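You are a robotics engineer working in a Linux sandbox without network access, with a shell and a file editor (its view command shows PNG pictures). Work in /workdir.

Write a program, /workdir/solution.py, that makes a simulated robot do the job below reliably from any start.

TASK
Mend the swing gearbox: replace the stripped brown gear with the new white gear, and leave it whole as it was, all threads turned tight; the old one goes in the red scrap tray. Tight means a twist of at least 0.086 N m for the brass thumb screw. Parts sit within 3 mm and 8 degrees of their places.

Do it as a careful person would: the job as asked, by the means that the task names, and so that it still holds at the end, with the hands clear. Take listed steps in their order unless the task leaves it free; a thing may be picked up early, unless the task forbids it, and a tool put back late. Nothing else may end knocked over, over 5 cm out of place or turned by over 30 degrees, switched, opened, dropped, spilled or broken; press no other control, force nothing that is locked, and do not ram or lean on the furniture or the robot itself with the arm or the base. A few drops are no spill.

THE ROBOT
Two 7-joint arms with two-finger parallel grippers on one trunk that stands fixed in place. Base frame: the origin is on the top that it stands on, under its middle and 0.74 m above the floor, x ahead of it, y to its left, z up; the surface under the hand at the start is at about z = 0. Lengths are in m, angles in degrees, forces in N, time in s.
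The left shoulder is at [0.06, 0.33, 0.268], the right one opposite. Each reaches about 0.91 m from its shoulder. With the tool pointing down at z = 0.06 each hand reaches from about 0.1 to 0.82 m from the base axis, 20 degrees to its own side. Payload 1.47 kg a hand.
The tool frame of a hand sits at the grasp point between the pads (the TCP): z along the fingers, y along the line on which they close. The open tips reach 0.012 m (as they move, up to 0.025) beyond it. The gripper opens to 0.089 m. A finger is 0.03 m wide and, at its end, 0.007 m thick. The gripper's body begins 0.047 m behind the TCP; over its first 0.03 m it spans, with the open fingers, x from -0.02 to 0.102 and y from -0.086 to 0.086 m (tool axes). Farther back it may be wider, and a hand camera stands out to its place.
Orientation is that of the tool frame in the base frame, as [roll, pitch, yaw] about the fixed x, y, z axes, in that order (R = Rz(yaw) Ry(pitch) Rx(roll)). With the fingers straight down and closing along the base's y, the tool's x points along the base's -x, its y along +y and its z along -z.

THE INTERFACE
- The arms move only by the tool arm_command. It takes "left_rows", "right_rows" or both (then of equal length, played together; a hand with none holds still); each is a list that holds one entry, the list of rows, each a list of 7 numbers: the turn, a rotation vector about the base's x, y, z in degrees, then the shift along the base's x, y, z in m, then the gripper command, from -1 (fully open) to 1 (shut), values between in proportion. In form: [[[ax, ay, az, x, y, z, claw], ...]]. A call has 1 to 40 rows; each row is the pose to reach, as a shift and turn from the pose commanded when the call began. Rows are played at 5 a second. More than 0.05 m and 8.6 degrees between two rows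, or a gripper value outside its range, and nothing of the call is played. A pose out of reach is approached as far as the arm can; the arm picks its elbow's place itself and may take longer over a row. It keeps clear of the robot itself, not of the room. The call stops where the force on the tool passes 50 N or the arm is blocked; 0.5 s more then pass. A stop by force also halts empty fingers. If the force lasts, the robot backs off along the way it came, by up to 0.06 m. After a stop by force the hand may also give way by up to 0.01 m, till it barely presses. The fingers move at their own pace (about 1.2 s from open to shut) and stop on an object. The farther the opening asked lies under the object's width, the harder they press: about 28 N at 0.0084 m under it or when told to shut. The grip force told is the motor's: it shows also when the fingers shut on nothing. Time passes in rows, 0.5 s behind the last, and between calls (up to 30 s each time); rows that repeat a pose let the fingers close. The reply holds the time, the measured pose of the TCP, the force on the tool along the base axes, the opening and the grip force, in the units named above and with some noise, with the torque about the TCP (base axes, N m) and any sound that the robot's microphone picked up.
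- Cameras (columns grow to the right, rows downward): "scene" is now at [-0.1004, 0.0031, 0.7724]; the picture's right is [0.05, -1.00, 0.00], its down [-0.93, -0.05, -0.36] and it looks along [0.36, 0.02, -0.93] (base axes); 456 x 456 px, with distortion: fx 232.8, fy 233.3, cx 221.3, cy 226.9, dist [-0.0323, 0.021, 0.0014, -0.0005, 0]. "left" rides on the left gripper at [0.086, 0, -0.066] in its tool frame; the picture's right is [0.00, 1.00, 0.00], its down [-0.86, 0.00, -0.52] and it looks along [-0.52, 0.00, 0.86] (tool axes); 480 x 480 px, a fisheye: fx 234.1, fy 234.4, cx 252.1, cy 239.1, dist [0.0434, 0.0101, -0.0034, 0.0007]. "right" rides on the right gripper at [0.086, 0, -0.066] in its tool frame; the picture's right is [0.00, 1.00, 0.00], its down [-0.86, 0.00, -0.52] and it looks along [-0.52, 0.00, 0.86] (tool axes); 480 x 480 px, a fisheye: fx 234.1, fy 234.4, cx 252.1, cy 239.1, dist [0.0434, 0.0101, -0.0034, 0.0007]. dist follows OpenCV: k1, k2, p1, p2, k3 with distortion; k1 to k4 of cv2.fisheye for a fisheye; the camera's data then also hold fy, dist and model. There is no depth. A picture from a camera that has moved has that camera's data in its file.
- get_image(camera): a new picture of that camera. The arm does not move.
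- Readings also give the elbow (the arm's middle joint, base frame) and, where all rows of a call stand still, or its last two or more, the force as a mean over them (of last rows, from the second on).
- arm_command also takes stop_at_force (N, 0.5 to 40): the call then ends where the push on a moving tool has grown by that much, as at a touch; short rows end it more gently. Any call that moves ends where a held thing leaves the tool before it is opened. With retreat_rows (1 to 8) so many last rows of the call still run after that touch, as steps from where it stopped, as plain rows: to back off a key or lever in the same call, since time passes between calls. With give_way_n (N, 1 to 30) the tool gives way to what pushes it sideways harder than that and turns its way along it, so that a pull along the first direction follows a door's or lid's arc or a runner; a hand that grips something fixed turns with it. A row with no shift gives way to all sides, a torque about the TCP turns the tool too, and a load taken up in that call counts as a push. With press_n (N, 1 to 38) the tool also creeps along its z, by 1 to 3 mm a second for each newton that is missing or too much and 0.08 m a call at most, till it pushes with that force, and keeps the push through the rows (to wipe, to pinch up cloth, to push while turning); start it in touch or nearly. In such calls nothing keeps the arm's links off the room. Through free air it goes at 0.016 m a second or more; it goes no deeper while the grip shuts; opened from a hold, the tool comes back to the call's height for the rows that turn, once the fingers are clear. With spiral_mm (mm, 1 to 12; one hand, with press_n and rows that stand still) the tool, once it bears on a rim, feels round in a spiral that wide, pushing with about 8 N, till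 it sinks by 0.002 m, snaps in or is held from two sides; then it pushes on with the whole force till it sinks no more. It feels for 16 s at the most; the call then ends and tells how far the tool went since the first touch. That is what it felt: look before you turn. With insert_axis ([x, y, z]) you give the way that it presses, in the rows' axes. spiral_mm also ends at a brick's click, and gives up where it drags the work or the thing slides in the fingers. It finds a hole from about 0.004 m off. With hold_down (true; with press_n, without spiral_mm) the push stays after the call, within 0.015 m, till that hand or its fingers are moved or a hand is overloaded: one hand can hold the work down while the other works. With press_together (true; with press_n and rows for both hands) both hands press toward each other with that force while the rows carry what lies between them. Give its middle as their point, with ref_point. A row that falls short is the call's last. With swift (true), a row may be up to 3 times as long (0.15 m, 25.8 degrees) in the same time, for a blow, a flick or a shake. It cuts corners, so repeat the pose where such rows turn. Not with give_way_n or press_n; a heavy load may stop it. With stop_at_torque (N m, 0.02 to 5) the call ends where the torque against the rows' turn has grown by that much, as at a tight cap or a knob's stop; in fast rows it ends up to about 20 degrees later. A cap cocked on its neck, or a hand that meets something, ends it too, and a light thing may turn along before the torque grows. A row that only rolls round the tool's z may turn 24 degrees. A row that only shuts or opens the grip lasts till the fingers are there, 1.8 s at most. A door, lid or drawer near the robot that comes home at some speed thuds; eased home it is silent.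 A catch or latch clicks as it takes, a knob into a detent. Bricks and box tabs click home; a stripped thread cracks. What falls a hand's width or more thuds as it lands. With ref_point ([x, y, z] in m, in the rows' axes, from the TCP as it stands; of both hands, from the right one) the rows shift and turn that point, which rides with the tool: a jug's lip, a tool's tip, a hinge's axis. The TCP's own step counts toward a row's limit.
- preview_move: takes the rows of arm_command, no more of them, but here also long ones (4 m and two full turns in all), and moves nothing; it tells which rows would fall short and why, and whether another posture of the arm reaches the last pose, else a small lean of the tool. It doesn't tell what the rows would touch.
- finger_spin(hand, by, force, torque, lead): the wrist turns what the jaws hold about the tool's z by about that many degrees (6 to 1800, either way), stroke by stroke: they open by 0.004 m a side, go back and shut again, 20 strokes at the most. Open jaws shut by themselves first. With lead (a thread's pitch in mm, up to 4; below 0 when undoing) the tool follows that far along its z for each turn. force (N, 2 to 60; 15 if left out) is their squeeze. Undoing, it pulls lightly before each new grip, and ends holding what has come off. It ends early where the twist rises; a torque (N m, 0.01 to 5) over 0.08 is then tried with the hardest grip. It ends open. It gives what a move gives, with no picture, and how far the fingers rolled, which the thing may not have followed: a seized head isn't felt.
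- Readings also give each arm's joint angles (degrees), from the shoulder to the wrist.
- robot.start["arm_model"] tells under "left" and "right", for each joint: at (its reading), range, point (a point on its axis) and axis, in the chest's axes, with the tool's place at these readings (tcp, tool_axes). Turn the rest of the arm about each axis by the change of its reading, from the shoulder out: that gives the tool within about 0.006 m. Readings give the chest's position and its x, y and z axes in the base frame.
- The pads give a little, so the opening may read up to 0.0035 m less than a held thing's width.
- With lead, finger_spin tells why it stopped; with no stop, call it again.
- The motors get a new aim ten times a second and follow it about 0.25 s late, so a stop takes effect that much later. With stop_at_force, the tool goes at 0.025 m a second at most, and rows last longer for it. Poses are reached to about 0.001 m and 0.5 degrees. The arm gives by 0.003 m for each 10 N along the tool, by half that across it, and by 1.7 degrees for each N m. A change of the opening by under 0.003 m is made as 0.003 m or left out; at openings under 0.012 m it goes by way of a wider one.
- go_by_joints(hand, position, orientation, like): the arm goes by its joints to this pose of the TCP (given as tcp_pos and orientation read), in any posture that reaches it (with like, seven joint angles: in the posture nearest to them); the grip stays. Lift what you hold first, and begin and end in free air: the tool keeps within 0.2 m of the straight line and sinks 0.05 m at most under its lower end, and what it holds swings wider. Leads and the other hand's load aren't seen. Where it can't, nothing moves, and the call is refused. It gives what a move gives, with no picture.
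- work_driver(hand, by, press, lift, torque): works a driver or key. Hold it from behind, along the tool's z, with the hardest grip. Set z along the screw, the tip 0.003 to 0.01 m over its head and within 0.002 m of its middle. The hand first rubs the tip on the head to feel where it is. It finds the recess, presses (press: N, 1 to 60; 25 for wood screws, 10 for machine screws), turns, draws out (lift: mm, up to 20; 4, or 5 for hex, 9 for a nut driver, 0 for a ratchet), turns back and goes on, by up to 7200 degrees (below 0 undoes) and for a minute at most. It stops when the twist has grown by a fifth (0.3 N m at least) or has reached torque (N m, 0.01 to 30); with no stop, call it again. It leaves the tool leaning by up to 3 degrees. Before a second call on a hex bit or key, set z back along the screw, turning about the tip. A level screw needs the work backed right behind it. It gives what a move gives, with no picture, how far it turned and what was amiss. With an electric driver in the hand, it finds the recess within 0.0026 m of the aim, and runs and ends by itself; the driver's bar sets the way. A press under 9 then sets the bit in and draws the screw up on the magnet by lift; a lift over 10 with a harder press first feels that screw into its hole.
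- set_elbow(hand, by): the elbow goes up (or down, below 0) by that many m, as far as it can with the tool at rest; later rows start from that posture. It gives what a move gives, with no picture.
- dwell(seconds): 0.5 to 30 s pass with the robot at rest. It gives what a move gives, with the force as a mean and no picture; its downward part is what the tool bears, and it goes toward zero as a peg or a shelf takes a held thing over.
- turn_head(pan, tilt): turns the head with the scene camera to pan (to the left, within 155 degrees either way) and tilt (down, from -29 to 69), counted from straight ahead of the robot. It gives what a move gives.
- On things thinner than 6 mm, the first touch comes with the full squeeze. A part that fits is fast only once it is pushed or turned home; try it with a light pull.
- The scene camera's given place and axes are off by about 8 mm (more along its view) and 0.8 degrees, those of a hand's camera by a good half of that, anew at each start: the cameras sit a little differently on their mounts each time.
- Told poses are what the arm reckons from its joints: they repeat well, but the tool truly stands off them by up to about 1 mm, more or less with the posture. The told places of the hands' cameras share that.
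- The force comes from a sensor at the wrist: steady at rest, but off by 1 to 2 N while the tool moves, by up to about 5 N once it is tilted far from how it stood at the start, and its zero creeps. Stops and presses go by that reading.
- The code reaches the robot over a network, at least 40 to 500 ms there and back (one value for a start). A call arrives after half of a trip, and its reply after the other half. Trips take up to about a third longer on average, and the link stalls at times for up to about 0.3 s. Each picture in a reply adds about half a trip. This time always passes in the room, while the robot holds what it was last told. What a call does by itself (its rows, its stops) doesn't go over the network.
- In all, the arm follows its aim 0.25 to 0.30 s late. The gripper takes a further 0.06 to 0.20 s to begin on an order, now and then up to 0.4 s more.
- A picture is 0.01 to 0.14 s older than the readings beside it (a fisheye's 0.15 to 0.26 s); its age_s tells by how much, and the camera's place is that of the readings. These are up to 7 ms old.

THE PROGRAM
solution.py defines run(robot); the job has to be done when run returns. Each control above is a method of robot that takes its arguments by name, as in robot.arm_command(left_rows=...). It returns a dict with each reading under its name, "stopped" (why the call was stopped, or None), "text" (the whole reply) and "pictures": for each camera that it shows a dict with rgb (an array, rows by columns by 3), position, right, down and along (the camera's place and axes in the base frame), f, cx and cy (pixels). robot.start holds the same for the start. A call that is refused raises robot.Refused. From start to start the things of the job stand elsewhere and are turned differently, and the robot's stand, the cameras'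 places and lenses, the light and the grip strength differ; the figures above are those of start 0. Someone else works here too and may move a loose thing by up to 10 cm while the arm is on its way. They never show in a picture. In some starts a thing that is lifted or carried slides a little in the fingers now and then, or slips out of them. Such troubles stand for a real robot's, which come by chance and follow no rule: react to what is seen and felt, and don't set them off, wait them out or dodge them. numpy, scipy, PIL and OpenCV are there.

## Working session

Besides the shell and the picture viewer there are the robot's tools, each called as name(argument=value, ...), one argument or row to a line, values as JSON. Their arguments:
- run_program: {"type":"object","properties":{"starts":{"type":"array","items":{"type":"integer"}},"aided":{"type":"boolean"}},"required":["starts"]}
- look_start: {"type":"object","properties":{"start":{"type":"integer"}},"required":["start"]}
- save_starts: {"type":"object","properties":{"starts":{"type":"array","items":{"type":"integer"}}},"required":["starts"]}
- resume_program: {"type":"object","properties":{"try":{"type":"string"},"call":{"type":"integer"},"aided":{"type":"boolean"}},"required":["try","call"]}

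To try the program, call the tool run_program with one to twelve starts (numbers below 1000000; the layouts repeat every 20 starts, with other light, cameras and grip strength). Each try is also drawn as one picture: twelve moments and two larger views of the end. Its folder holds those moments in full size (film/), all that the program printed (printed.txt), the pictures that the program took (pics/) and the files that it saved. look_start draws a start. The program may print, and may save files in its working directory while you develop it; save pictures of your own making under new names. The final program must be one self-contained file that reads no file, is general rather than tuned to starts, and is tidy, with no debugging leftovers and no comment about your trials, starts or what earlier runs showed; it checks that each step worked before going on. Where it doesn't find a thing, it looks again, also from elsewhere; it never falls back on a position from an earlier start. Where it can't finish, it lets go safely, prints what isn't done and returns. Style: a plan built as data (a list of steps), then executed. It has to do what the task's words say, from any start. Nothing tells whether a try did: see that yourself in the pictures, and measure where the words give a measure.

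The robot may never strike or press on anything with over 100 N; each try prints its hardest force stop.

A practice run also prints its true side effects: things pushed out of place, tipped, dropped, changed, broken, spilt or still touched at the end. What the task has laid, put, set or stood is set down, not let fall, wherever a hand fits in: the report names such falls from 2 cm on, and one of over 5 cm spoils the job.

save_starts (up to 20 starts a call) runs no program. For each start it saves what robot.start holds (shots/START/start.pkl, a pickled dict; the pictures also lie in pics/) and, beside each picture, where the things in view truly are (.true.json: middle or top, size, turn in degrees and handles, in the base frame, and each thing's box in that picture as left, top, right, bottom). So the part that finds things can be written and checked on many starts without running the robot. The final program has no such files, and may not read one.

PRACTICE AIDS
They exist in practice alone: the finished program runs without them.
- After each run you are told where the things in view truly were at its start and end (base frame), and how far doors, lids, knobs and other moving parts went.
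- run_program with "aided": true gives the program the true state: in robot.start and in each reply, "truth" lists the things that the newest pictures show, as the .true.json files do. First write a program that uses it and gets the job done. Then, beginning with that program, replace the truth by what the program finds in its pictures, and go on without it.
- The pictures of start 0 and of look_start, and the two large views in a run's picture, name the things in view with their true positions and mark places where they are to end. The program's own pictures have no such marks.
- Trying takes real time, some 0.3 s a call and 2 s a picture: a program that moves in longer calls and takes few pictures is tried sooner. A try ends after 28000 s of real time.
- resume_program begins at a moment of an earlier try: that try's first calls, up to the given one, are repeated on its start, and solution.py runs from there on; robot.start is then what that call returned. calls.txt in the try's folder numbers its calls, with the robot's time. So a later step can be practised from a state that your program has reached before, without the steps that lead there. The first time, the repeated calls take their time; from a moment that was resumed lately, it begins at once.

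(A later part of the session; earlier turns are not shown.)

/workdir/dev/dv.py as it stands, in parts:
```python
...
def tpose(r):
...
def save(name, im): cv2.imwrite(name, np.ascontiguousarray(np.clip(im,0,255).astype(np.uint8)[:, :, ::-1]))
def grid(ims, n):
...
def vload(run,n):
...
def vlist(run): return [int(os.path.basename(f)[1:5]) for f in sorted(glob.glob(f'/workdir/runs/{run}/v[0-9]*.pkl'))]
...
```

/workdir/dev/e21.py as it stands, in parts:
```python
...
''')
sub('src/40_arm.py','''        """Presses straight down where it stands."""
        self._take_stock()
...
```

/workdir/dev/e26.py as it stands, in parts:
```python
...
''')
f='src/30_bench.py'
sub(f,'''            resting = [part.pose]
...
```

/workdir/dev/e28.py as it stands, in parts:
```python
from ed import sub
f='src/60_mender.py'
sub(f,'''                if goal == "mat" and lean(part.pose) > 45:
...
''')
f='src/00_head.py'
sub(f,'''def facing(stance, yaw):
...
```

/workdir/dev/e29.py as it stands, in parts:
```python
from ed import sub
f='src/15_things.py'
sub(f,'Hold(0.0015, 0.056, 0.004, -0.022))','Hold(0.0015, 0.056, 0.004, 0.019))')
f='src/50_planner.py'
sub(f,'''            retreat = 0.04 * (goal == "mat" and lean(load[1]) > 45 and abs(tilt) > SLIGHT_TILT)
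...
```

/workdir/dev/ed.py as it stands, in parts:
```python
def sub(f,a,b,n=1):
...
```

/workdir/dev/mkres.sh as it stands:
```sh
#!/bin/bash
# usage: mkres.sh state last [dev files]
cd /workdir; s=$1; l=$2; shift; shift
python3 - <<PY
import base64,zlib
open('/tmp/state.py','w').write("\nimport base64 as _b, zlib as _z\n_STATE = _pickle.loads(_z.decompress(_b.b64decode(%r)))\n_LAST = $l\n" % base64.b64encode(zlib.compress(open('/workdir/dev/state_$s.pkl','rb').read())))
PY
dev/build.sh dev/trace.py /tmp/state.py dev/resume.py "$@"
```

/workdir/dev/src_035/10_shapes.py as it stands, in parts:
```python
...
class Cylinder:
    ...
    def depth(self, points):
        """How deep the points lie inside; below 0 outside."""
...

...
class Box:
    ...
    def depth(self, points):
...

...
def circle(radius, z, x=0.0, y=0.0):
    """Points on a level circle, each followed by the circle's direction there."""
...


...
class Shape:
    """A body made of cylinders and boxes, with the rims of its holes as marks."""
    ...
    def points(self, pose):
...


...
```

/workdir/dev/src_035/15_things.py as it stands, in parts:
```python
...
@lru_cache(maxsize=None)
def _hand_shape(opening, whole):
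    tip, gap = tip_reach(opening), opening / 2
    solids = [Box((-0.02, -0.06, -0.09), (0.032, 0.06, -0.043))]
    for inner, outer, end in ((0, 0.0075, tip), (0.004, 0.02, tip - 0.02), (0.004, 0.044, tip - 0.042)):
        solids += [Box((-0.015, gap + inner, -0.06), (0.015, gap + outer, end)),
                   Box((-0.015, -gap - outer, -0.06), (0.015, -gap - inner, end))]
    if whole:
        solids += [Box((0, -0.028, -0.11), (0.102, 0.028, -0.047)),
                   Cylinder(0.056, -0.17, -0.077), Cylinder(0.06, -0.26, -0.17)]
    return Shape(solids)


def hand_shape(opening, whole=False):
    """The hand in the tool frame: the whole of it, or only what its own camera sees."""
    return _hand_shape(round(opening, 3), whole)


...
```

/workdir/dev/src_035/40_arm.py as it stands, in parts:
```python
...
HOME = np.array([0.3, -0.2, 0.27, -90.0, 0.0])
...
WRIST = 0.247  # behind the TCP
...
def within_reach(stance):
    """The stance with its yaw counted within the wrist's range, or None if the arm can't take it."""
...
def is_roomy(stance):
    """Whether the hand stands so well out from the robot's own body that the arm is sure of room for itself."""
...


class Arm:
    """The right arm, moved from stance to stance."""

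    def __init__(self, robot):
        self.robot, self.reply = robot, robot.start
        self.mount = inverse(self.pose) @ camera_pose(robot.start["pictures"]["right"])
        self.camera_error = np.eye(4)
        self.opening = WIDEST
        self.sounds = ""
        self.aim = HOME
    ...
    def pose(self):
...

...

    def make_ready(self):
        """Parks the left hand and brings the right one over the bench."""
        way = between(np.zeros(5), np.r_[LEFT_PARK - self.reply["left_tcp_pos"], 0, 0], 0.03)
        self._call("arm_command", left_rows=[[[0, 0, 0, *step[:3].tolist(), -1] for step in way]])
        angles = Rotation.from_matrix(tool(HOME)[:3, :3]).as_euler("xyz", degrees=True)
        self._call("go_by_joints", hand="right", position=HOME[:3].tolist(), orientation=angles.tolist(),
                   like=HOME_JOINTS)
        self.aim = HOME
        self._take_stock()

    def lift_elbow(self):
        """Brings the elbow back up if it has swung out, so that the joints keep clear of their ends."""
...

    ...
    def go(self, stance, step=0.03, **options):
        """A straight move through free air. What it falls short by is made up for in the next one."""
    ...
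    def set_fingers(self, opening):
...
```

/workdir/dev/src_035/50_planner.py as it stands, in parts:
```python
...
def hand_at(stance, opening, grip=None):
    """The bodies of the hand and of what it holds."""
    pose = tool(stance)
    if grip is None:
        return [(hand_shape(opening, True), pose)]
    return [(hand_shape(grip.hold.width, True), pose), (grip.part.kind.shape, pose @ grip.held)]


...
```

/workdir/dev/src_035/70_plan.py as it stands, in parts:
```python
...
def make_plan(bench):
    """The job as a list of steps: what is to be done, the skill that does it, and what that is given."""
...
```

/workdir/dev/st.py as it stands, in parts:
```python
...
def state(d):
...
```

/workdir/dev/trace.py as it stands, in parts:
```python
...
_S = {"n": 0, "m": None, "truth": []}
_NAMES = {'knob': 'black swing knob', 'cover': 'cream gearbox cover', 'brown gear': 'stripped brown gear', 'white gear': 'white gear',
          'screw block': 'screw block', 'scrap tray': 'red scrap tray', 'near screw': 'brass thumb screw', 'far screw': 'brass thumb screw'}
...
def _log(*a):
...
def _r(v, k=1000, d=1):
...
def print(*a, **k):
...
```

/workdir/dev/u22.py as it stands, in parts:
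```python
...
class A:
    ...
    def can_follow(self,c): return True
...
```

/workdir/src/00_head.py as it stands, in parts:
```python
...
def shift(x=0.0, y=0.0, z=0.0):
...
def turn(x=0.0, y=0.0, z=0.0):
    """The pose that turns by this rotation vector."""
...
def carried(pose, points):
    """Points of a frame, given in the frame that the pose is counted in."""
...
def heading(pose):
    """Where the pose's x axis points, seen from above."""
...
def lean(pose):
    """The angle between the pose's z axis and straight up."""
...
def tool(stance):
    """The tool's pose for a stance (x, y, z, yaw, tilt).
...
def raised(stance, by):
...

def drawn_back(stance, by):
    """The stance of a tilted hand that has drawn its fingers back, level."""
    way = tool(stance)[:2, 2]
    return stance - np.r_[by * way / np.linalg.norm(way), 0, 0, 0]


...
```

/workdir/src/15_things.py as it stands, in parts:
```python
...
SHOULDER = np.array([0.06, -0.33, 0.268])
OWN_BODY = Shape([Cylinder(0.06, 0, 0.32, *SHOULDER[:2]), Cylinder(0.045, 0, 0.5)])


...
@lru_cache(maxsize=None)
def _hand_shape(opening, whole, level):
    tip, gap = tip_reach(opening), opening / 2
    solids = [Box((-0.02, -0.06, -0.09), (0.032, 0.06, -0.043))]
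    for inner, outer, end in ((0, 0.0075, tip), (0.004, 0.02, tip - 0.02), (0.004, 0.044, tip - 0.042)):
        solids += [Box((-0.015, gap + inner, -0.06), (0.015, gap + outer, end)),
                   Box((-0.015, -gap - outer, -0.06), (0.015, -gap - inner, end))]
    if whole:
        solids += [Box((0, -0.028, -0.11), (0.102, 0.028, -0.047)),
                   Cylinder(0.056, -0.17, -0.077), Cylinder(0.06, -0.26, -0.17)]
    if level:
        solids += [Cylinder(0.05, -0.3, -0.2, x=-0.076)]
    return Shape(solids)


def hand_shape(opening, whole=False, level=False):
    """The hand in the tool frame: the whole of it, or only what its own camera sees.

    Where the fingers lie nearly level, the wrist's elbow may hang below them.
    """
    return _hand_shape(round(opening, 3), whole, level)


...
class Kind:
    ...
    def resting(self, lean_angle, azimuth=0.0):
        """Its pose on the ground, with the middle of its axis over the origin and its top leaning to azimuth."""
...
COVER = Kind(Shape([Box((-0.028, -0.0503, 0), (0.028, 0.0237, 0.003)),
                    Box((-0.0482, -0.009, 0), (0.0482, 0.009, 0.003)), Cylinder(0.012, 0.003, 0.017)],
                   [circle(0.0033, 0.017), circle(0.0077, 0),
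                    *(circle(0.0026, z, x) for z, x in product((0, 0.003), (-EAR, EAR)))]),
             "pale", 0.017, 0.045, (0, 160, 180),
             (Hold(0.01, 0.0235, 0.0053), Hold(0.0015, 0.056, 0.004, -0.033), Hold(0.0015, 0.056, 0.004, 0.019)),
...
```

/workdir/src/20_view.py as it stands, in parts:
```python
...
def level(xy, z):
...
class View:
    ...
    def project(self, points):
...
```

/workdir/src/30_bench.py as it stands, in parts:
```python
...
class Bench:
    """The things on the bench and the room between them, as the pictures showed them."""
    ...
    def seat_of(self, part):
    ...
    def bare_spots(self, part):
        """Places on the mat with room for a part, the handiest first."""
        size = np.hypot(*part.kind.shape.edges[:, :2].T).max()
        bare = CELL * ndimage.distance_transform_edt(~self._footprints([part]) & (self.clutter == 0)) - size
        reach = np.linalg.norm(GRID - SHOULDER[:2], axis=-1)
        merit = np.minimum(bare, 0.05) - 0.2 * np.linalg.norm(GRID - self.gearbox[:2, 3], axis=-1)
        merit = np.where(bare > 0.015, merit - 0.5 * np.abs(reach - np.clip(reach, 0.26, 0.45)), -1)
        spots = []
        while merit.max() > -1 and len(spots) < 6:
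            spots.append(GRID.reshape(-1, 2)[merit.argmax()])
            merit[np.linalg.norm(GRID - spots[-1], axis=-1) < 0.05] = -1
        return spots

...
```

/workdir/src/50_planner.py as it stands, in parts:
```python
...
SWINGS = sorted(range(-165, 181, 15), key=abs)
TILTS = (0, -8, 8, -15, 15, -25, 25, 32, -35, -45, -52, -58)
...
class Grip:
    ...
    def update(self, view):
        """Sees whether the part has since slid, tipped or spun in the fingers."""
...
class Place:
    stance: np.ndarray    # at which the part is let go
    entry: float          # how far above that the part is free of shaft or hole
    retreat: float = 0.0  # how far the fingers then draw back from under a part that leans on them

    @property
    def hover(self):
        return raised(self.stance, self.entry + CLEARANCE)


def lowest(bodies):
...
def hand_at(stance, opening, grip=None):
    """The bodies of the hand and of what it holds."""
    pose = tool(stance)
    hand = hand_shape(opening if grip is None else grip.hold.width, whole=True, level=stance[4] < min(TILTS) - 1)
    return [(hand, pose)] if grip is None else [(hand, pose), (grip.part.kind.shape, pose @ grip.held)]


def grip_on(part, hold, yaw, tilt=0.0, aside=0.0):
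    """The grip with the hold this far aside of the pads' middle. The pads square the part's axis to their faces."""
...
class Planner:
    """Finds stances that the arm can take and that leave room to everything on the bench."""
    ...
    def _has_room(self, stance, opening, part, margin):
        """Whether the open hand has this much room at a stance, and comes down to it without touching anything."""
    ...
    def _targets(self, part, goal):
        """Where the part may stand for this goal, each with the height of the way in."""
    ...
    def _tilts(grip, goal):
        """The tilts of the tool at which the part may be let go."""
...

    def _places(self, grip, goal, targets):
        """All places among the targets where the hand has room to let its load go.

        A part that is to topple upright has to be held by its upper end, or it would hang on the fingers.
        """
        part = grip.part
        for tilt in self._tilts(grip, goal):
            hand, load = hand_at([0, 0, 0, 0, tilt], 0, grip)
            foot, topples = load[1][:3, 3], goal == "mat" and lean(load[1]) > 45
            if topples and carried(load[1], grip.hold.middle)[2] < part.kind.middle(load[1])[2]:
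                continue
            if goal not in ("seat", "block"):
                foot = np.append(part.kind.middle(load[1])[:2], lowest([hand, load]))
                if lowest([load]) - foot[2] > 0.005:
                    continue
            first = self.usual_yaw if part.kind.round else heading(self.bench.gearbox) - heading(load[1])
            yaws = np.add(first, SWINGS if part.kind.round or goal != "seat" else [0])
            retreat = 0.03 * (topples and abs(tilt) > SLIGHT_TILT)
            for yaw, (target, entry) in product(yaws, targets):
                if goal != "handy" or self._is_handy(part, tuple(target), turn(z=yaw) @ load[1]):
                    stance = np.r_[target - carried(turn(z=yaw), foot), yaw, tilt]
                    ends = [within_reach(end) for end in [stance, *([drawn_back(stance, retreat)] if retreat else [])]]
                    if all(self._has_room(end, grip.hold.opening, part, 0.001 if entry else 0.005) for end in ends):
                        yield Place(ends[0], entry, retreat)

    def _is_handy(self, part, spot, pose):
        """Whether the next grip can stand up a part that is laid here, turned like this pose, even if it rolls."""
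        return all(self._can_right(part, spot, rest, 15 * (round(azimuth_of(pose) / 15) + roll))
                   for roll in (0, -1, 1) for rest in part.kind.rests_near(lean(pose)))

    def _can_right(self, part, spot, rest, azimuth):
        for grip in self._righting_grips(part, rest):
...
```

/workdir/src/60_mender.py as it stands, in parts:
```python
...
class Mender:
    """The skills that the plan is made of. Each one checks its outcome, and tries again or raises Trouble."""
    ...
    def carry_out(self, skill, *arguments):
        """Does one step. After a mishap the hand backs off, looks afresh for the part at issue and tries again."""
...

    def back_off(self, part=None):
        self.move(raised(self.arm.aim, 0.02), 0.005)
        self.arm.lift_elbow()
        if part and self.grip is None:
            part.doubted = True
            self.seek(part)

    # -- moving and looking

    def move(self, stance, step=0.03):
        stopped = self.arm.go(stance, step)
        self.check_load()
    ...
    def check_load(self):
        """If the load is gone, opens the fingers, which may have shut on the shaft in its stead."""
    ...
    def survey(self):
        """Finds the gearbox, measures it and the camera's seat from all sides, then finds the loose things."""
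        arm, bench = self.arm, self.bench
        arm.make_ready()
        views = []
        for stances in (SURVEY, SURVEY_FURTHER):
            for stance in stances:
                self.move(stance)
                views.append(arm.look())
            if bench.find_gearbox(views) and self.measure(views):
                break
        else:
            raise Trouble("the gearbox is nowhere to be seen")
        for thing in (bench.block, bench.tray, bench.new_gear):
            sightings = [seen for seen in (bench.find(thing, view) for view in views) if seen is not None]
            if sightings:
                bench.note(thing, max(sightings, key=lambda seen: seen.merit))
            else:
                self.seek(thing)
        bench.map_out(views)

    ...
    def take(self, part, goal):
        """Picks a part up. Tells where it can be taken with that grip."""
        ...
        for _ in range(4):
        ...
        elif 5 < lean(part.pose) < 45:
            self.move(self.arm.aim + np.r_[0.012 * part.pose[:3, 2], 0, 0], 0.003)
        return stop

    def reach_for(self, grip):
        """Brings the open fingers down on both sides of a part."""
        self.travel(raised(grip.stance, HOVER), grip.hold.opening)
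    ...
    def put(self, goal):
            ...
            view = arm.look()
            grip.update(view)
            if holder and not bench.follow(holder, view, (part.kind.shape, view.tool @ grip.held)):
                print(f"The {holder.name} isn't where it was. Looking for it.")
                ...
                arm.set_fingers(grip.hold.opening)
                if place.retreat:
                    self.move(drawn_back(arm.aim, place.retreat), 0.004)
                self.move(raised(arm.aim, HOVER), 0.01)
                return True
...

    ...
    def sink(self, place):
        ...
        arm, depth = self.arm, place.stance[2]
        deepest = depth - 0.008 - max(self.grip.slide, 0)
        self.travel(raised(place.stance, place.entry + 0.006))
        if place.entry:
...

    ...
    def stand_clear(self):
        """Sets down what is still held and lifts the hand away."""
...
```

View /workdir/dev/x.png

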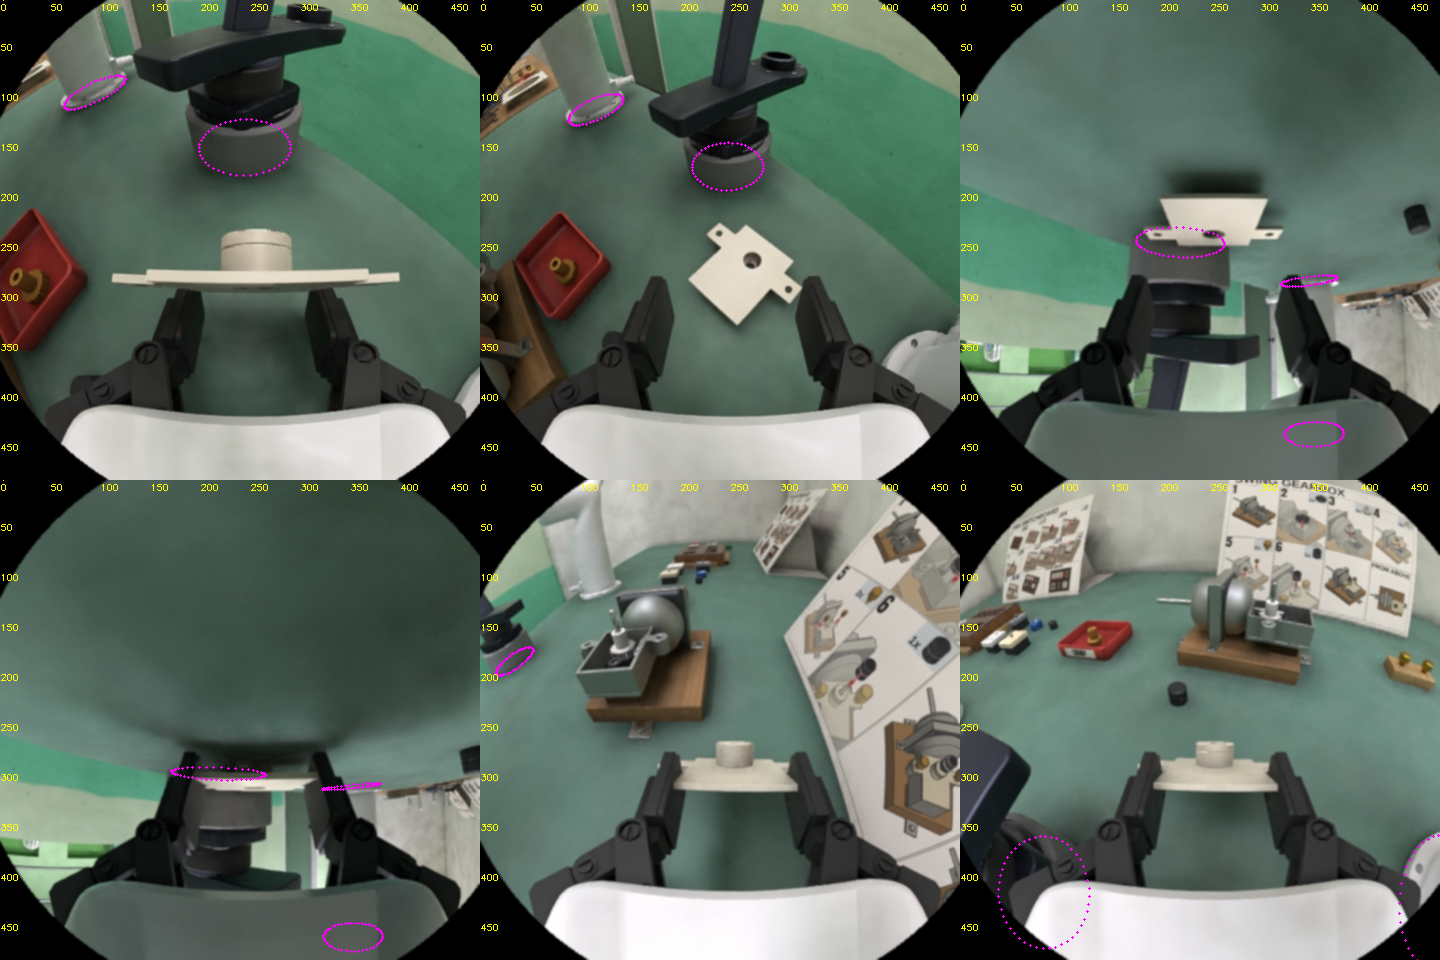

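```bash
cd /workdir/dev; cat > u25.py <<'EOF'
from dv import *
from scipy.optimize import least_squares
V=[vload(*a)[1] for a in (('036_start92',87),('036_start92',95),('039_start89',94),('039_start89',111))]
def tri(obs):
    r=least_squares(lambda p:np.concatenate([V[i].project(p[None])[0]-np.array(q) for i,q in obs]),[0.05,0,0.1]); return np.round(r.x,3),np.round(np.abs(r.fun).max(),1)
print('top near',tri([(0,(178,60)),(1,(207,113)),(2,(260,362))]))
print('bottom near',tri([(0,(179,90)),(1,(210,137)),(2,(260,337))]))
print('top far',tri([(0,(136,42)),(1,(170,97)),(2,(298,358))]))
print('bottom far',tri([(0,(139,78)),(1,(173,123)),(2,(298,336))]))
print('other end',tri([(0,(345,25)),(1,(326,68))]))
BAR=Shape([Box((-0.1,-0.025,0.075),(0.075,0.025,0.11))])
ims=[]
for v in V:
    im=np.clip(v.rgb,0,255).astype(np.uint8).copy()
    for q in v.project(BAR.points(np.eye(4))):
        if np.all(np.abs(q)<2000): cv2.circle(im,(int(q[0]),int(q[1])),1,(255,0,255),-1)
    ims.append(im)
save('/workdir/dev/x.png',grid(ims[:3],3))
EOF
python3 u25.py; cat t_unwind.py | head -40
```

```text
top near (array([0.063, 0.02 , 0.106]), np.float64(3.9))
bottom near (array([0.067, 0.024, 0.088]), np.float64(5.9))
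top far (array([ 0.067, -0.029,  0.111]), np.float64(1.8))
bottom far (array([ 0.075, -0.018,  0.09 ]), np.float64(2.2))
other end (array([-0.104,  0.023,  0.109]), np.float64(0.7))


def run(robot):
    arm = Arm(robot)
    arm.opening = 0.05
    def show(tag):
        r = arm.reply
        print(tag[:5], [round(x) for x in r["right_orientation"][1:]], [round(x) for x in r["right_joint angles"]], r["right_elbow"][2], r["stopped"] or "")
    call0 = Arm._call
    def call(self, name, **k):
        call0(self, name, **k); show(name)
    Arm._call = call
    for st in ([.380,-.229,.13,-75,-8],[.38,-.213,.152,-90,0],[.38,-.213,.077,-270,0],[.387,-.23,.079,-65.8,0],[.387,-.23,.079,-65.8,-52],[.387,-.23,.16,-65.8,-52],[.387,-.23,.16,-65.8,0],[0.233, -0.057, 0.16, -89.905, 0],[0.233, -0.057, 0.16, -89.905, 15.0],
               [.335,-.2,.16,-190,0],[.335,-.2,.16,-190,-42],[.335,-.2,.07,-190,-42],[.335,-.2,.16,-190,-42],[.335,-.2,.16,-190,0],[.335,-.2,.16,-140,0],[.335,-.2,.16,-140,-52],[.335,-.2,.07,-140,-52],[.335,-.2,.16,-140,-52],[.335,-.2,.16,-140,0],[.335,-.2,.16,-90,0]):
        print(arm.can_follow([np.array(st)]), end=" ")
        arm.go(np.array(st), 0.025); arm.lift_elbow()
```

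```bash
cd /workdir/dev; cat > e30.py <<'EOF'
from ed import sub
f='src/15_things.py'
sub(f,'''OWN_BODY = Shape([Cylinder(0.06, 0, 0.32, *SHOULDER[:2]), Cylinder(0.045, 0, 0.5)])
''','''TRUNK_BAR = Box((-0.11, -0.027, 0), (0.072, 0.027, 0.113))  # with the gap under it, which is 0.085 high
OWN_BODY = Shape([Cylinder(0.06, 0, 0.32, *SHOULDER[:2]), Cylinder(0.045, 0, 0.5), TRUNK_BAR])
''')
sub(f,'''def _hand_shape(opening, whole, level):''','''def _hand_shape(opening, whole):''')
sub(f,'''    if level:
        solids += [Cylinder(0.05, -0.3, -0.2, x=-0.076)]
''','')
sub(f,'''def hand_shape(opening, whole=False, level=False):
    """The hand in the tool frame: the whole of it, or only what its own camera sees.

    Where the fingers lie nearly level, the wrist's elbow may hang below them.
    """
    return _hand_shape(round(opening, 3), whole, level)
''','''def hand_shape(opening, whole=False):
    """The hand in the tool frame: the whole of it, or only what its own camera sees."""
    return _hand_shape(round(opening, 3), whole)
''')
f='src/40_arm.py'
sub(f,'''class Arm:
''','''def hangs_low(stance):
    """Whether the fingers point away from the shoulder, so that the wrist hangs below them once they lie level."""
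    outward = carried(tool(stance), [0, 0, -WRIST])[:2] - SHOULDER[:2]
    return tool(stance)[:2, 2] @ outward > 0.3 * np.linalg.norm(outward)


class Arm:
''')
sub(f,'''    def make_ready(self):
        """Parks the left hand and brings the right one over the bench."""
''','''    def park_left_hand(self):
''')
sub(f,'''for step in way]])
        angles =''','''for step in way]])

    def go_home(self):
        """Goes by the joints to the middle of the bench, in a posture that leaves them all room to turn."""
        angles =''')
f='src/50_planner.py'
sub(f,'''    hand = hand_shape(opening if grip is None else grip.hold.width, whole=True, level=stance[4] < min(TILTS) - 1)
    return [(hand, pose)] if grip is None else [(hand, pose), (grip.part.kind.shape, pose @ grip.held)]
''','''    if grip is None:
        return [(hand_shape(opening, True), pose)]
    return [(hand_shape(grip.hold.width, True), pose), (grip.part.kind.shape, pose @ grip.held)]
''')
s=open('/workdir/'+f).read()
a=s.index('    def _places(self'); b=s.index('    def _is_handy(')
s=s[:a]+'''    def _places(self, grip, goal, targets):
        """All places among the targets where the hand has room to let its load go.

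        A plate that is to topple upright has to be held by its upper end, or it would hang on the fingers.
        """
        part, opening = grip.part, grip.hold.opening
        for tilt in self._tilts(grip, goal):
            hand, load = hand_at([0, 0, 0, 0, tilt], 0, grip)
            foot, middle = load[1][:3, 3], part.kind.middle(load[1])
            topples = goal == "mat" and lean(load[1]) > 45
            if topples and not (grip.hold.along and carried(load[1], grip.hold.middle)[2] > middle[2]):
                continue
            if goal not in ("seat", "block"):
                foot = np.append(middle[:2], lowest([hand, load]))
                if lowest([load]) - foot[2] > 0.005:
                    continue
            first = self.usual_yaw if part.kind.round else heading(self.bench.gearbox) - heading(load[1])
            yaws = np.add(first, SWINGS if part.kind.round or goal != "seat" else [0])
            for yaw, (target, entry) in product(yaws, targets):
                if goal != "handy" or self._is_handy(part, tuple(target), turn(z=yaw) @ load[1]):
                    stance = within_reach(np.r_[target - carried(turn(z=yaw), foot), yaw, tilt])
                    if (self._has_room(stance, opening, part, 0.001 if entry else 0.005)
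                            and (not topples or self._can_topple(stance, opening, part))):
                        yield Place(stance, entry, topples)

    def _can_topple(self, stance, opening, part):
        """Whether the hand can lie nearly level here and draw back, with room to spare for the falling part."""
        ends = [stance, within_reach(drawn_back(stance))]
        return all(self._has_room(end, opening, part, 0.025) and is_roomy(end) and not hangs_low(end) for end in ends)

'''+s[b:]
open('/workdir/'+f,'w').write(s)
sub(f,'''    retreat: float = 0.0  # how far the fingers then draw back from under a part that leans on them
''','''    topples: bool         # the part leans there, and comes to stand as the fingers draw back
''')
f='src/00_head.py'
sub(f,'''def drawn_back(stance, by):
    """The stance of a tilted hand that has drawn its fingers back, level."""
    way = tool(stance)[:2, 2]
    return stance - np.r_[by * way / np.linalg.norm(way), 0, 0, 0]
''','''def slid_along(stance, way, by):
    """The stance moved level in this direction."""
    return stance + np.r_[by * way[:2] / max(np.linalg.norm(way[:2]), 1e-9), 0, 0, 0]


def drawn_back(stance):
    return slid_along(stance, tool(stance)[:3, 2], -0.03)
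''')
f='src/60_mender.py'
sub(f,'''                if place.retreat:
                    self.move(drawn_back(arm.aim, place.retreat), 0.004)
''','''                if place.topples:
                    self.move(drawn_back(arm.aim), 0.004)
''')
sub(f,'''        arm.make_ready()
''','''        arm.park_left_hand()
        arm.go_home()
''')
sub(f,'''            self.move(self.arm.aim + np.r_[0.012 * part.pose[:3, 2], 0, 0], 0.003)
''','''            self.move(self.arm.aim + np.r_[0.012 * part.pose[:3, 2], 0, 0], 0.003)
        if TRUNK_BAR.depth(part.kind.shape.points(part.pose)).max() > -0.005:
            self.move(raised(grip.stance, 0.035), 0.008)
            self.move(slid_along(self.arm.aim, grip.stance, 0.045), 0.008)
''')
sub(f,'''        deepest = depth - 0.008 - max(self.grip.slide, 0)
''','''        spare = 0 if place.entry else lowest(hand_at(place.stance, self.grip.hold.width)) - 0.005
        deepest = depth - max(0.008 + max(self.grip.slide, 0), spare)
''')
sub(f,'''            grip.update(view)
''','''            if not grip.hold.along:
                grip.update(view)
''')
sub(f,'''    def back_off(self, part=None):
        self.move(raised(self.arm.aim, 0.02), 0.005)
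        self.arm.lift_elbow()
''','''    def back_off(self, part=None):
        """Lifts the hand a little, and unwinds the arm if it has no straight way out from there."""
        arm = self.arm
        arm.go(raised(arm.aim, 0.02), 0.005)
        self.check_load()
        arm.lift_elbow()
        way = self.planner.way(arm.aim, HOME, arm.width, self.grip)
        if not (way and arm.can_follow(way)):
            arm.go(raised(arm.aim, max(HOME[2] - arm.aim[2], 0)), 0.015)
            arm.go_home()
''')
EOF
python3 e30.py; python3 u22.py; grep -c . ../runs/039_start89/calls.txt; tail -22 ../runs/039_start89/calls.txt | head -8
```

```text
035_start89 6.5s 1.73 [0.0682 0.0406 0.0085] 180.0 -34.4 -98
12.4s upturned [ 8.90000e-02  7.20000e-02  3.20000e-02 -1.24437e+02  1.50000e+01] Hold(height=0.0015, width=0.056, depth=0.004, along=-0.033)
  0.1s [ 1.5800e-01  9.9000e-02  3.2000e-02 -9.0482e+01  1.5000e+01] lean 180 axis at [0.158 0.062 0.017]
12.4s upturned [ 1.5800e-01  9.5000e-02  3.3000e-02 -9.0482e+01  0.0000e+00] Hold(height=0.0015, width=0.056, depth=0.004, along=-0.033)
  0.1s [ 1.5800e-01  9.5000e-02  3.3000e-02 -9.0482e+01  0.0000e+00] lean 180 axis at [0.158 0.062 0.017]
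035_start92 5.8s 1.78 [0.1178 0.076  0.0121] 160.0 156.0 66
1.0s mat [ 1.26000e-01  9.40000e-02  4.20000e-02 -1.14039e+02  1.50000e+01] Hold(height=0.0015, width=0.056, depth=0.004, along=0.019)
  0.7s [  0.218  -0.202   0.073 -44.795 -70.   ] lean 75 axis at [ 0.204 -0.188  0.049]
362
341 584.3 s arm_command
342 585.7 s arm_command
343 585.8 s preview_move
344 587.4 s arm_command
345 588.8 s arm_command
346 590.2 s arm_command
347 590.3 s preview_move
348 590.4 s preview_move
```

```bash
cd /workdir/dev; nproc; cat > mkb.py <<'EOF'
from st import *
from multiprocessing import Pool
def job(s):
    d=f'034_start{s}' if s<86 else f'035_start{s}'
    b,err,pic=state(d)
    b.knob.pose,b.knob.nest,b.knob.firm=shift(*b.bare_spots(b.knob)[0]),'loose',False
    return dict(gearbox=b.gearbox,clutter=b.clutter,err=err,things=[(t.pose,t.nest,t.firm) for t in b.things])
with Pool(4) as p: pickle.dump(dict(zip(range(74,94),p.map(job,range(74,94)))),open('/workdir/dev/benches.pkl','wb'))
EOF
OMP_NUM_THREADS=1 python3 mkb.py; cat > lay.py <<'EOF'
from dv import *
B=pickle.load(open('/workdir/dev/benches.pkl','rb'))
class A:
    aim=np.array([0.25,-0.1,0.15,-90.,0])
    def can_follow(self,c): return True
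def bench(s,late=True):
    b=Bench(); b.gearbox,b.clutter=B[s]['gearbox'],B[s]['clutter'].copy()
    for t,(p,n,f) in zip(b.things,B[s]['things']): t.pose,t.nest,t.firm=p,n,f
    if late:
        b.old_gear.pose,b.old_gear.nest=b.tray.pose@shift(z=0.004),'loose'
        b.new_gear.pose,b.new_gear.nest=b.seat_of(b.new_gear),'seat'
    return b,Planner(b,A())
EOF
cat > u26.py <<'EOF'
from lay import *
from multiprocessing import Pool
def job(s):
    b,p=bench(s); c=b.cover; c.nest='fallen'; c.pose=shift(0.15,0)@COVER.resting(180,0)
    g=grip_on(c,COVER.holds[1],heading(c.pose)-90,38); g2=grip_on(c,COVER.holds[1],heading(c.pose)+90,38)
    g=g if p._tilts(g,'mat') and carried(g.held,COVER.holds[1].middle)[0]>COVER.middle(g.held)[0] else g2
    c.nest='hand'; out=[]
    T=p._targets(c,'mat')
    for m in (0.005,0.015,0.025):
        p._can_topple=lambda st,o,part:all(p._has_room(e,o,part,m) and is_roomy(e) and not hangs_low(e) for e in [st,within_reach(drawn_back(st))])
        out.append(len([pl for pl in p._places(g,'mat',T) if pl.stance[4]<-70]))
    return s,np.round(b.gearbox[:2,3],2).tolist(),out,[np.round(t[0][:2],2).tolist() for t in T]
with Pool(4) as P:
    for r in P.map(job,range(74,94)): print(*r)
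EOF
OMP_NUM_THREADS=1 python3 u26.py
```

```text
2
74 [0.32, -0.12] [4, 1, 0] [[0.17, -0.01], [0.17, 0.04], [0.14, -0.05], [0.15, 0.09], [0.42, -0.24], [0.28, -0.26]]
75 [0.32, -0.02] [19, 13, 6] [[0.17, -0.13], [0.21, -0.09], [0.12, -0.13], [0.08, 0.14], [0.49, -0.33], [0.31, -0.4]]
76 [0.32, -0.02] [11, 6, 4] [[0.17, 0.09], [0.25, -0.17], [0.2, -0.14], [0.12, 0.11], [0.13, -0.1], [0.5, -0.22]]
77 [0.32, -0.22] [3, 0, 0] [[0.17, -0.09], [0.16, -0.04], [0.17, -0.14], [0.42, -0.34], [0.12, -0.1], [0.16, 0.01]]
78 [0.32, -0.12] [5, 1, 0] [[0.17, -0.01], [0.17, 0.04], [0.14, -0.05], [0.15, 0.09], [0.43, -0.24], [0.28, -0.26]]
79 [0.32, -0.17] [4, 0, 0] [[0.17, -0.01], [0.15, 0.03], [0.14, -0.05], [0.43, -0.29], [0.15, 0.08], [0.11, -0.1]]
80 [0.32, -0.12] [1, 0, 0] [[0.17, -0.08], [0.17, -0.03], [0.18, 0.02], [0.17, -0.13], [0.16, 0.07], [0.12, -0.1]]
81 [0.32, -0.02] [22, 15, 13] [[0.44, -0.14], [0.17, -0.14], [0.1, 0.13], [0.12, -0.11], [0.5, -0.31], [0.48, -0.36]]
82 [0.32, -0.12] [7, 2, 0] [[0.16, 0.04], [0.15, 0.09], [0.42, -0.24], [0.12, -0.08], [0.28, -0.26], [0.17, -0.17]]
83 [0.32, -0.12] [3, 2, 2] [[0.17, -0.01], [0.17, 0.04], [0.14, -0.05], [0.16, 0.09], [0.4, -0.24], [0.25, -0.27]]
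84 [0.32, -0.17] [3, 0, 0] [[0.17, -0.01], [0.13, -0.05], [0.15, 0.03], [0.15, 0.08], [0.4, -0.29], [0.11, -0.1]]
85 [0.32, -0.02] [11, 5, 4] [[0.18, -0.11], [0.25, -0.17], [0.16, 0.11], [0.14, -0.08], [0.2, -0.15], [0.11, 0.12]]
86 [0.27, -0.07] [8, 4, 0] [[0.14, 0.08], [0.14, 0.03], [0.11, 0.12], [0.45, -0.28], [0.5, -0.29], [0.23, -0.21]]
87 [0.27, -0.07] [10, 5, 1] [[0.14, 0.08], [0.11, 0.12], [0.14, 0.03], [0.45, -0.27], [0.5, -0.28], [0.41, -0.23]]
88 [0.27, -0.07] [2, 0, 0] [[0.14, 0.07], [0.14, 0.0], [0.11, 0.12], [0.2, -0.22], [0.07, 0.15], [0.25, -0.2]]
89 [0.32, -0.12] [3, 0, 0] [[0.18, 0.02], [0.16, 0.07], [0.14, -0.02], [0.43, -0.24], [0.13, 0.11], [0.12, -0.08]]
90 [0.32, -0.12] [3, 1, 0] [[0.17, -0.01], [0.17, 0.04], [0.13, -0.05], [0.15, 0.09], [0.28, -0.26], [0.11, 0.12]]
91 [0.32, -0.02] [8, 3, 2] [[0.17, 0.09], [0.25, -0.17], [0.2, -0.14], [0.12, 0.11], [0.13, -0.1], [0.14, 0.05]]
92 [0.32, -0.02] [4, 4, 4] [[0.13, 0.12], [0.17, 0.13], [0.08, 0.14], [0.11, -0.07], [0.49, -0.34], [0.1, -0.12]]
93 [0.32, -0.02] [8, 3, 2] [[0.25, -0.17], [0.17, 0.09], [0.2, -0.14], [0.12, 0.11], [0.13, -0.1], [0.14, 0.05]]
```

```bash
cd /workdir/dev; python3 - <<'EOF'
from ed import sub
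sub('src/30_bench.py','''len(spots) < 6:''','''len(spots) < (6 if part.kind.round else 30):''')
EOF
sed -i 's/return s,np.round(b.gearbox\[:2,3\],2).tolist(),out,.*/return s,np.round(b.gearbox[:2,3],2).tolist(),out,len(T)/; s/Pool(4)/Pool(2)/' u26.py; time OMP_NUM_THREADS=1 python3 u26.py
```

```text
74 [0.32, -0.12] [71, 54, 44] 30
75 [0.32, -0.02] [109, 88, 46] 30
76 [0.32, -0.02] [90, 67, 34] 30
77 [0.32, -0.22] [64, 45, 36] 30
78 [0.32, -0.12] [86, 64, 52] 30
79 [0.32, -0.17] [79, 54, 39] 30
80 [0.32, -0.12] [74, 53, 40] 30
81 [0.32, -0.02] [138, 105, 59] 30
82 [0.32, -0.12] [84, 60, 47] 30
83 [0.32, -0.12] [79, 60, 52] 30
84 [0.32, -0.17] [74, 58, 47] 30
85 [0.32, -0.02] [111, 79, 46] 30
86 [0.27, -0.07] [103, 76, 62] 30
87 [0.27, -0.07] [98, 70, 53] 30
88 [0.27, -0.07] [70, 59, 50] 30
89 [0.32, -0.12] [80, 59, 48] 30
90 [0.32, -0.12] [69, 52, 42] 30
91 [0.32, -0.02] [86, 61, 22] 30
92 [0.32, -0.02] [96, 79, 33] 30
93 [0.32, -0.02] [97, 70, 34] 30
real	3m38.301s
user	6m38.955s
sys	0m1.021s
```

```bash
cd /workdir/dev; cat > e31.py <<'EOF'
from ed import sub
f='src/30_bench.py'
sub(f,'''        """Places on the mat with room for a part, the handiest first."""
''','''        """Places on the mat with room for a part, the handiest first. Turning a plate over takes a wide choice."""
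''')
f='src/50_planner.py'
sub(f,'''                    if (self._has_room(stance, opening, part, 0.001 if entry else 0.005)
                            and (not topples or self._can_topple(stance, opening, part))):
                        yield Place(stance, entry, topples)
''','''                    if (self._can_topple(stance, opening, part) if topples
                            else self._has_room(stance, opening, part, 0.001 if entry else 0.005)):
                        yield Place(stance, entry, topples)
''')
sub(f,'''        ends = [stance, within_reach(drawn_back(stance))]
        return all(self._has_room(end, opening, part, 0.025) and is_roomy(end) and not hangs_low(end) for end in ends)
''','''        if stance is None or hangs_low(stance):
            return False
        ends = stance, drawn_back(stance)
        return all(is_roomy(end) and self._has_room(within_reach(end), opening, part, 0.025) for end in ends)
''')
EOF
python3 e31.py; python3 u22.py; ./mkres.sh 035_start89 8 dev/watch.py
```

```text
035_start89 4.7s 1.73 [0.0682 0.0406 0.0085] 180.0 -34.4 -98
0.7s mat [ 9.30000e-02  7.70000e-02  2.90000e-02 -1.24437e+02  3.80000e+01] Hold(height=0.0015, width=0.056, depth=0.004, along=-0.033)
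  0.4s [ 2.7600e-01 -5.1200e-01  5.9000e-02 -9.0482e+01 -7.2000e+01] lean 70 axis at [ 0.276 -0.486  0.022]
035_start92 4.4s 1.78 [0.1178 0.076  0.0121] 160.0 156.0 66
0.5s mat [ 1.26000e-01  9.40000e-02  4.20000e-02 -1.14039e+02  1.50000e+01] Hold(height=0.0015, width=0.056, depth=0.004, along=0.019)
  0.3s [ 2.94000e-01 -4.16000e-01  7.30000e-02 -2.69795e+02 -7.00000e+01] lean 75 axis at [ 0.294 -0.436  0.049]
2071 solution.py
```

resume_program(
  try="035_start89",
  call=200,
  aided=true,
)

```text
start 89: the program ran to its end; ended at 588 s after 150 calls; force stops 0; side effects: none; picture: runs/040_start89/film.png
truly, at the start (base frame, m): white gear middle [0.187, -0.226, 0.013], turned 35.0 degrees; cream gearbox cover middle [0.323, -0.133, 0.081], turned -90.0 degrees; brass thumb screw middle [0.283, -0.12, 0.081], turned -90.0 degrees; brass thumb screw middle [0.363, -0.12, 0.081], turned -90.0 degrees; black swing knob middle [0.323, -0.12, 0.105], turned -90.0 degrees; red scrap tray top [0.303, 0.135, 0.004], turned -90.0 degrees; leaflet middle [0.616, -0.207, 0.133], turned -88.0 degrees; screw block middle [0.368, -0.355, 0.009], turned -90.0 degrees; red scrap tray middle [0.303, 0.135, 0.012], turned -90.0 degrees; black dimmer knob middle [0.353, 0.295, 0.008], turned -90.0 degrees; cream fan regulator middle [0.273, 0.325, 0.02], turned -90.0 degrees; blue regulator knob middle [0.353, 0.355, 0.008], turned -55.0 degrees; grey dimmer module middle [0.353, 0.42, 0.02], turned -90.0 degrees
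truly, at the end (base frame, m): black crank gear middle [0.323, -0.144, 0.055], turned -90.0 degrees; white gear middle [0.323, -0.12, 0.069], turned -42.0 degrees; cream gearbox cover middle [0.322, -0.133, 0.081], turned -91.0 degrees; brass thumb screw middle [0.368, -0.378, 0.024], turned -103.0 degrees; brass thumb screw middle [0.368, -0.333, 0.024], turned -101.0 degrees; black swing knob middle [0.218, -0.04, 0.01], turned -90.0 degrees; stripped brown gear middle [0.304, 0.134, 0.017], turned -90.0 degrees; red scrap tray top [0.303, 0.135, 0.004], turned -90.0 degrees; white socket module middle [0.273, 0.41, 0.015], turned -90.0 degrees; leaflet middle [0.616, -0.207, 0.133], turned -88.0 degrees; screw block middle [0.368, -0.355, 0.009], turned -90.0 degrees; fan switchboard middle [0.333, 0.6, 0.023], turned -90.0 degrees; red scrap tray middle [0.303, 0.135, 0.012], turned -90.0 degrees; grey dimmer module middle [0.353, 0.42, 0.02], turned -90.0 degrees; cream fan regulator middle [0.273, 0.325, 0.02], turned -90.0 degrees; blue regulator knob middle [0.353, 0.355, 0.008], turned -55.0 degrees
383 418 464 583
```

```bash
cd /workdir; d=$(ls -d runs/* | tail -1); grep -v "^   \[" $d/trace.txt | cut -c1-200 | sed -n '/fit the white/,$p'
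```

```text
== Done: fit the white gear.
  choose_grip (0.8s) ('cover', [93.5, 76.3, 29.2], [-124.5, 38.0], 0.056, 'mat')
  find cover fallen merit 2.30 at [66.8, 38.3, 17.0] lean 180 heading -34.5 ERR [-1.6, -1.8, -0.5] true yaw 56.0 tilt 180
  choose_grip (0.7s) ('cover', [91.6, 74.2, 29.2], [-124.5, 38.0], 0.056, 'mat')
  memorise (0.0s) ('cover', [-27.1, 0.0, 37.1], 'seems', [-0.4, -0.1], -34.7, 'ERR [-1.3, -1.9, -0.7] true yaw 56.0 tilt 180')
  choose_place (0.5s) ('mat', ([275.6, -512.9, 59.7], [-90.7, -72.0]))
  choose_place (0.2s) ('mat', ([275.6, -512.9, 59.7], [-90.7, -72.0]))
  sink (0.0s) (np.True_, [-0.1, 0.3, -10.2])
== WATCH [([277.0, -489.0, 9.0], -91.0, 0)]
== WATCH [([277.0, -489.0, 9.0], -91.0, 0)]
== WATCH [([277.0, -489.0, 9.0], -91.0, 0)]
== WATCH [([277.0, -489.0, 9.0], -91.0, 0)]
  find cover loose merit 1.82 at [275.9, -476.4, 0.0] lean 0 heading -1.3 ERR [-1.4, -0.7, -0.5] true yaw -91.0 tilt 0
  choose_grip (0.1s) ('cover', [275.9, -476.4, 30.0], [-91.3, 0.0], 0.0235, 'seat')
  find cover loose merit 1.77 at [276.4, -475.5, 0.0] lean 0 heading -1.2 ERR [-0.9, 0.2, -0.5] true yaw -91.0 tilt 0
  choose_grip (0.0s) ('cover', [276.4, -475.5, 30.0], [-91.2, 0.0], 0.0235, 'seat')
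  memorise (0.0s) ('cover', [-0.2, 0.0, 29.9], 'seems', [-1.3, 0.5], -1.6, 'ERR [-0.2, 0.2, -0.3] true yaw -91.0 tilt 0')
  choose_place (0.1s) ('seat', ([323.2, -119.7, 101.9], [-89.8, 0.0]))
  update (0.7s) ('cover', [-0.2, 0.0, 29.9], 'lean', 0.2, -0.5, 'ERR [-0.8, 0.9, -0.4] true yaw -90.0 tilt 0')
  choose_place (0.0s) ('seat', ([323.2, -119.7, 101.9], [-89.9, -0.0]))
  sink (0.0s) (np.True_, [-0.5, 0.6, -1.3])
  find cover seat merit 2.22 at [322.7, -120.1, 72.0] lean 0 heading -2.1 ERR [0.3, -0.4, -0.5] true yaw -91.0 tilt 0
== Done: put the cover on.
```

```bash
cd /workdir/dev; cat > u27.py <<'EOF'
from dv import *
run=sys.argv[1]
for n in vlist(run):
    r=vload(run,n)[0]
    if r['held'] and r['held'][0]=='cover':
        t=T(r,'cream gearbox cover'); print(n,'believed',round(lean(tpose(r)@r['held'][1])),'true',t and t['tilt'])
EOF
python3 u27.py 040_start89; sed -n '/memorise (0.0s) (.cover/,/WATCH/p' ../runs/040_start89/trace.txt | head -24 | cut -c1-210
```

```text
108 believed 70 true 52
137 believed 0 true 0
  memorise (0.0s) ('cover', [-27.1, 0.0, 37.1], 'seems', [-0.4, -0.1], -34.7, 'ERR [-1.3, -1.9, -0.7] true yaw 56.0 tilt 180')
   [98] t490.5 arm_command n5  p[91.5, 75.1, 66.2] o[180.0, 37.7, 55.3] F[-0.5, 0.0, 1.3] Tz0.04 w0.0559 
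   [99] t492.3 arm_command n6  p[126.0, 102.4, 62.2] o[180.0, 38.1, 55.4] F[0.2, 0.4, 0.4] Tz0.0 w0.0559 
  choose_place (0.5s) ('mat', ([275.6, -512.9, 59.7], [-90.7, -72.0]))
   [101] t496.7 arm_command n14  p[126.9, 102.4, 174.8] o[-180.0, 38.1, 55.3] F[0.5, 0.4, 0.4] Tz-0.03 w0.0559 
   [102] t498.5 arm_command n6  p[127.4, 102.3, 173.9] o[-180.0, 0.1, 55.7] F[0.2, -0.6, 0.3] Tz0.02 w0.0559 
   [103] t503.2 arm_command n20  p[240.6, -371.0, 174.5] o[-180.0, 0.0, 81.4] F[0.3, -0.4, 0.2] Tz0.01 w0.0559 
   [104] t505.2 arm_command n6  p[274.6, -513.7, 174.8] o[179.8, 0.1, 89.2] F[0.3, -0.3, 0.2] Tz0.02 w0.0559 
   [105] t506.6 set_elbow n0 {'hand': 'right', 'by': 0.06000000000000005} p[275.7, -512.5, 174.7] o[179.9, 0.1, 89.2] F[0.4, -0.3, 0.3] Tz0.01 w0.0559 
   [106] t509.2 arm_command n10  p[275.0, -513.4, 175.5] o[179.1, -72.1, 90.2] F[0.6, -0.9, 1.2] Tz0.04 w0.0559 
   [107] t512.4 arm_command n13  p[275.6, -513.0, 74.8] o[179.4, -71.9, 90.0] F[0.8, -1.2, 0.9] Tz0.07 w0.0559 
   [108] look
  choose_place (0.2s) ('mat', ([275.6, -512.9, 59.7], [-90.7, -72.0]))
   [110] t513.8 arm_command n2  p[275.6, -513.3, 65.1] o[179.5, -71.8, 89.9] F[0.3, -1.0, 1.0] Tz0.01 w0.0559 
   [111] t516.4 arm_command n16 {'stop_at_force': 3} p[275.4, -512.9, 49.1] o[-179.2, -72.4, 88.7] F[0.7, -1.2, 2.0] Tz0.03 w0.0559 stopped in row 10 (right hand): the force on the tool changed by as much as wa
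   [112] t517.5 arm_command n15 {'stop_at_force': 3} p[275.5, -512.6, 49.5] o[-179.3, -71.9, 88.7] F[0.8, -0.9, 1.6] Tz0.04 w0.0559 stopped in row 2 (right hand): the force on the tool changed by as much as was
  sink (0.0s) (np.True_, [-0.1, 0.3, -10.2])
   [113] t518.7 arm_command n2  p[275.4, -512.6, 49.4] o[-179.3, -71.9, 88.7] F[0.6, -1.1, 1.0] Tz0.03 w0.066 
   [114] look
== WATCH [([277.0, -489.0, 9.0], -91.0, 0)]
  memorise (0.0s) ('cover', [-0.2, 0.0, 29.9], 'seems', [-1.3, 0.5], -1.6, 'ERR [-0.2, 0.2, -0.3] true yaw -91.0 tilt 0')
  choose_place (0.1s) ('seat', ([323.2, -119.7, 101.9], [-89.8, 0.0]))
   [134] t546.7 arm_command n16  p[276.6, -475.2, 152.1] o[-180.0, -0.1, 89.1] F[0.2, -0.6, 0.6] Tz0.01 w0.0233 
   [135] t550.3 arm_command n15  p[322.6, -119.8, 151.8] o[-179.9, 0.2, 90.0] F[0.5, -0.5, 0.5] Tz0.02 w0.0233 
```

```bash
cd /workdir/dev; python3 - <<'EOF'
from ed import sub
sub('src/60_mender.py','''            self.move(raised(grip.stance, 0.035), 0.008)
            self.move(slid_along(self.arm.aim, grip.stance, 0.045), 0.008)
''','''            self.move(slid_along(raised(grip.stance, 0.035), grip.stance, 0.045), 0.008)
''')
EOF
cat > covers.py <<'EOF'

# ======================================================================== development: lets the cover tumble on purpose
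_C = {"rng": None, "left": np.inf}
_go0 = Arm.go
def _go(self, stance, step=0.03, **options):
    m = _S["m"]; rng = _C["rng"]
    if m.grip is not None and not options and stance[2] > 0.1 and _C["left"] < np.inf:
        length = np.linalg.norm((stance - self.aim)[:2])
        if length > _C["left"]:
            _go0(self, self.aim + (stance - self.aim) * _C["left"] / length, step)
            here = self.aim; _C["left"] = np.inf
            up = raised(here, rng.uniform(0.02, 0.05)); up[4] = rng.choice([-1, 1]) * rng.uniform(20, 32)
            _go0(self, raised(here, up[2] - here[2])); _go0(self, up)
            at = self.pose @ m.grip.held
            self.set_fingers(m.grip.hold.width + 0.012); _go0(self, here + (0, 0, 0.02, 0, 0)); self.set_fingers(0)
            r = self.robot.get_image(camera="right"); _S["n"] += 1
            ts = [t for t in r.get("truth", []) + self.robot.get_image(camera="scene").get("truth", []) if t.get("name") == _NAMES["cover"] and "centre" in t][:1]; _S["n"] += 1
            _log("== DROP from", _r(at[:3, 3], d=0), "->", [(_r(t["centre"], d=0), t["yaw"], t["tilt"], "rel", _r(np.array(t["centre"]) - m.bench.gearbox[:3, 3], d=0)) for t in ts])
            return True
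        _C["left"] -= length
    return _go0(self, stance, step, **options)
Arm.go = _go
def run(robot):
    m = Mender(robot); _C["rng"] = rng = np.random.default_rng(int(abs(robot.start["pictures"]["right"]["f"]) * 1000) + int(_time.time()) % 100000)
    try:
        for task, skill, *arguments in make_plan(m.bench)[:4]:
            m.carry_out(skill, *arguments)
        for k in range(5):
            _C["left"] = rng.uniform(0.07, 0.19)
            m.carry_out(Mender.bring, m.bench.cover, "mat"); _C["left"] = np.inf
            m.carry_out(Mender.bring, m.bench.cover, "seat"); print("Done: round")
    except Trouble as t: print("Stopped:", t)
    m.stand_clear()
EOF
./build.sh dev/trace.py dev/covers.py
```

```text
2064 solution.py
```

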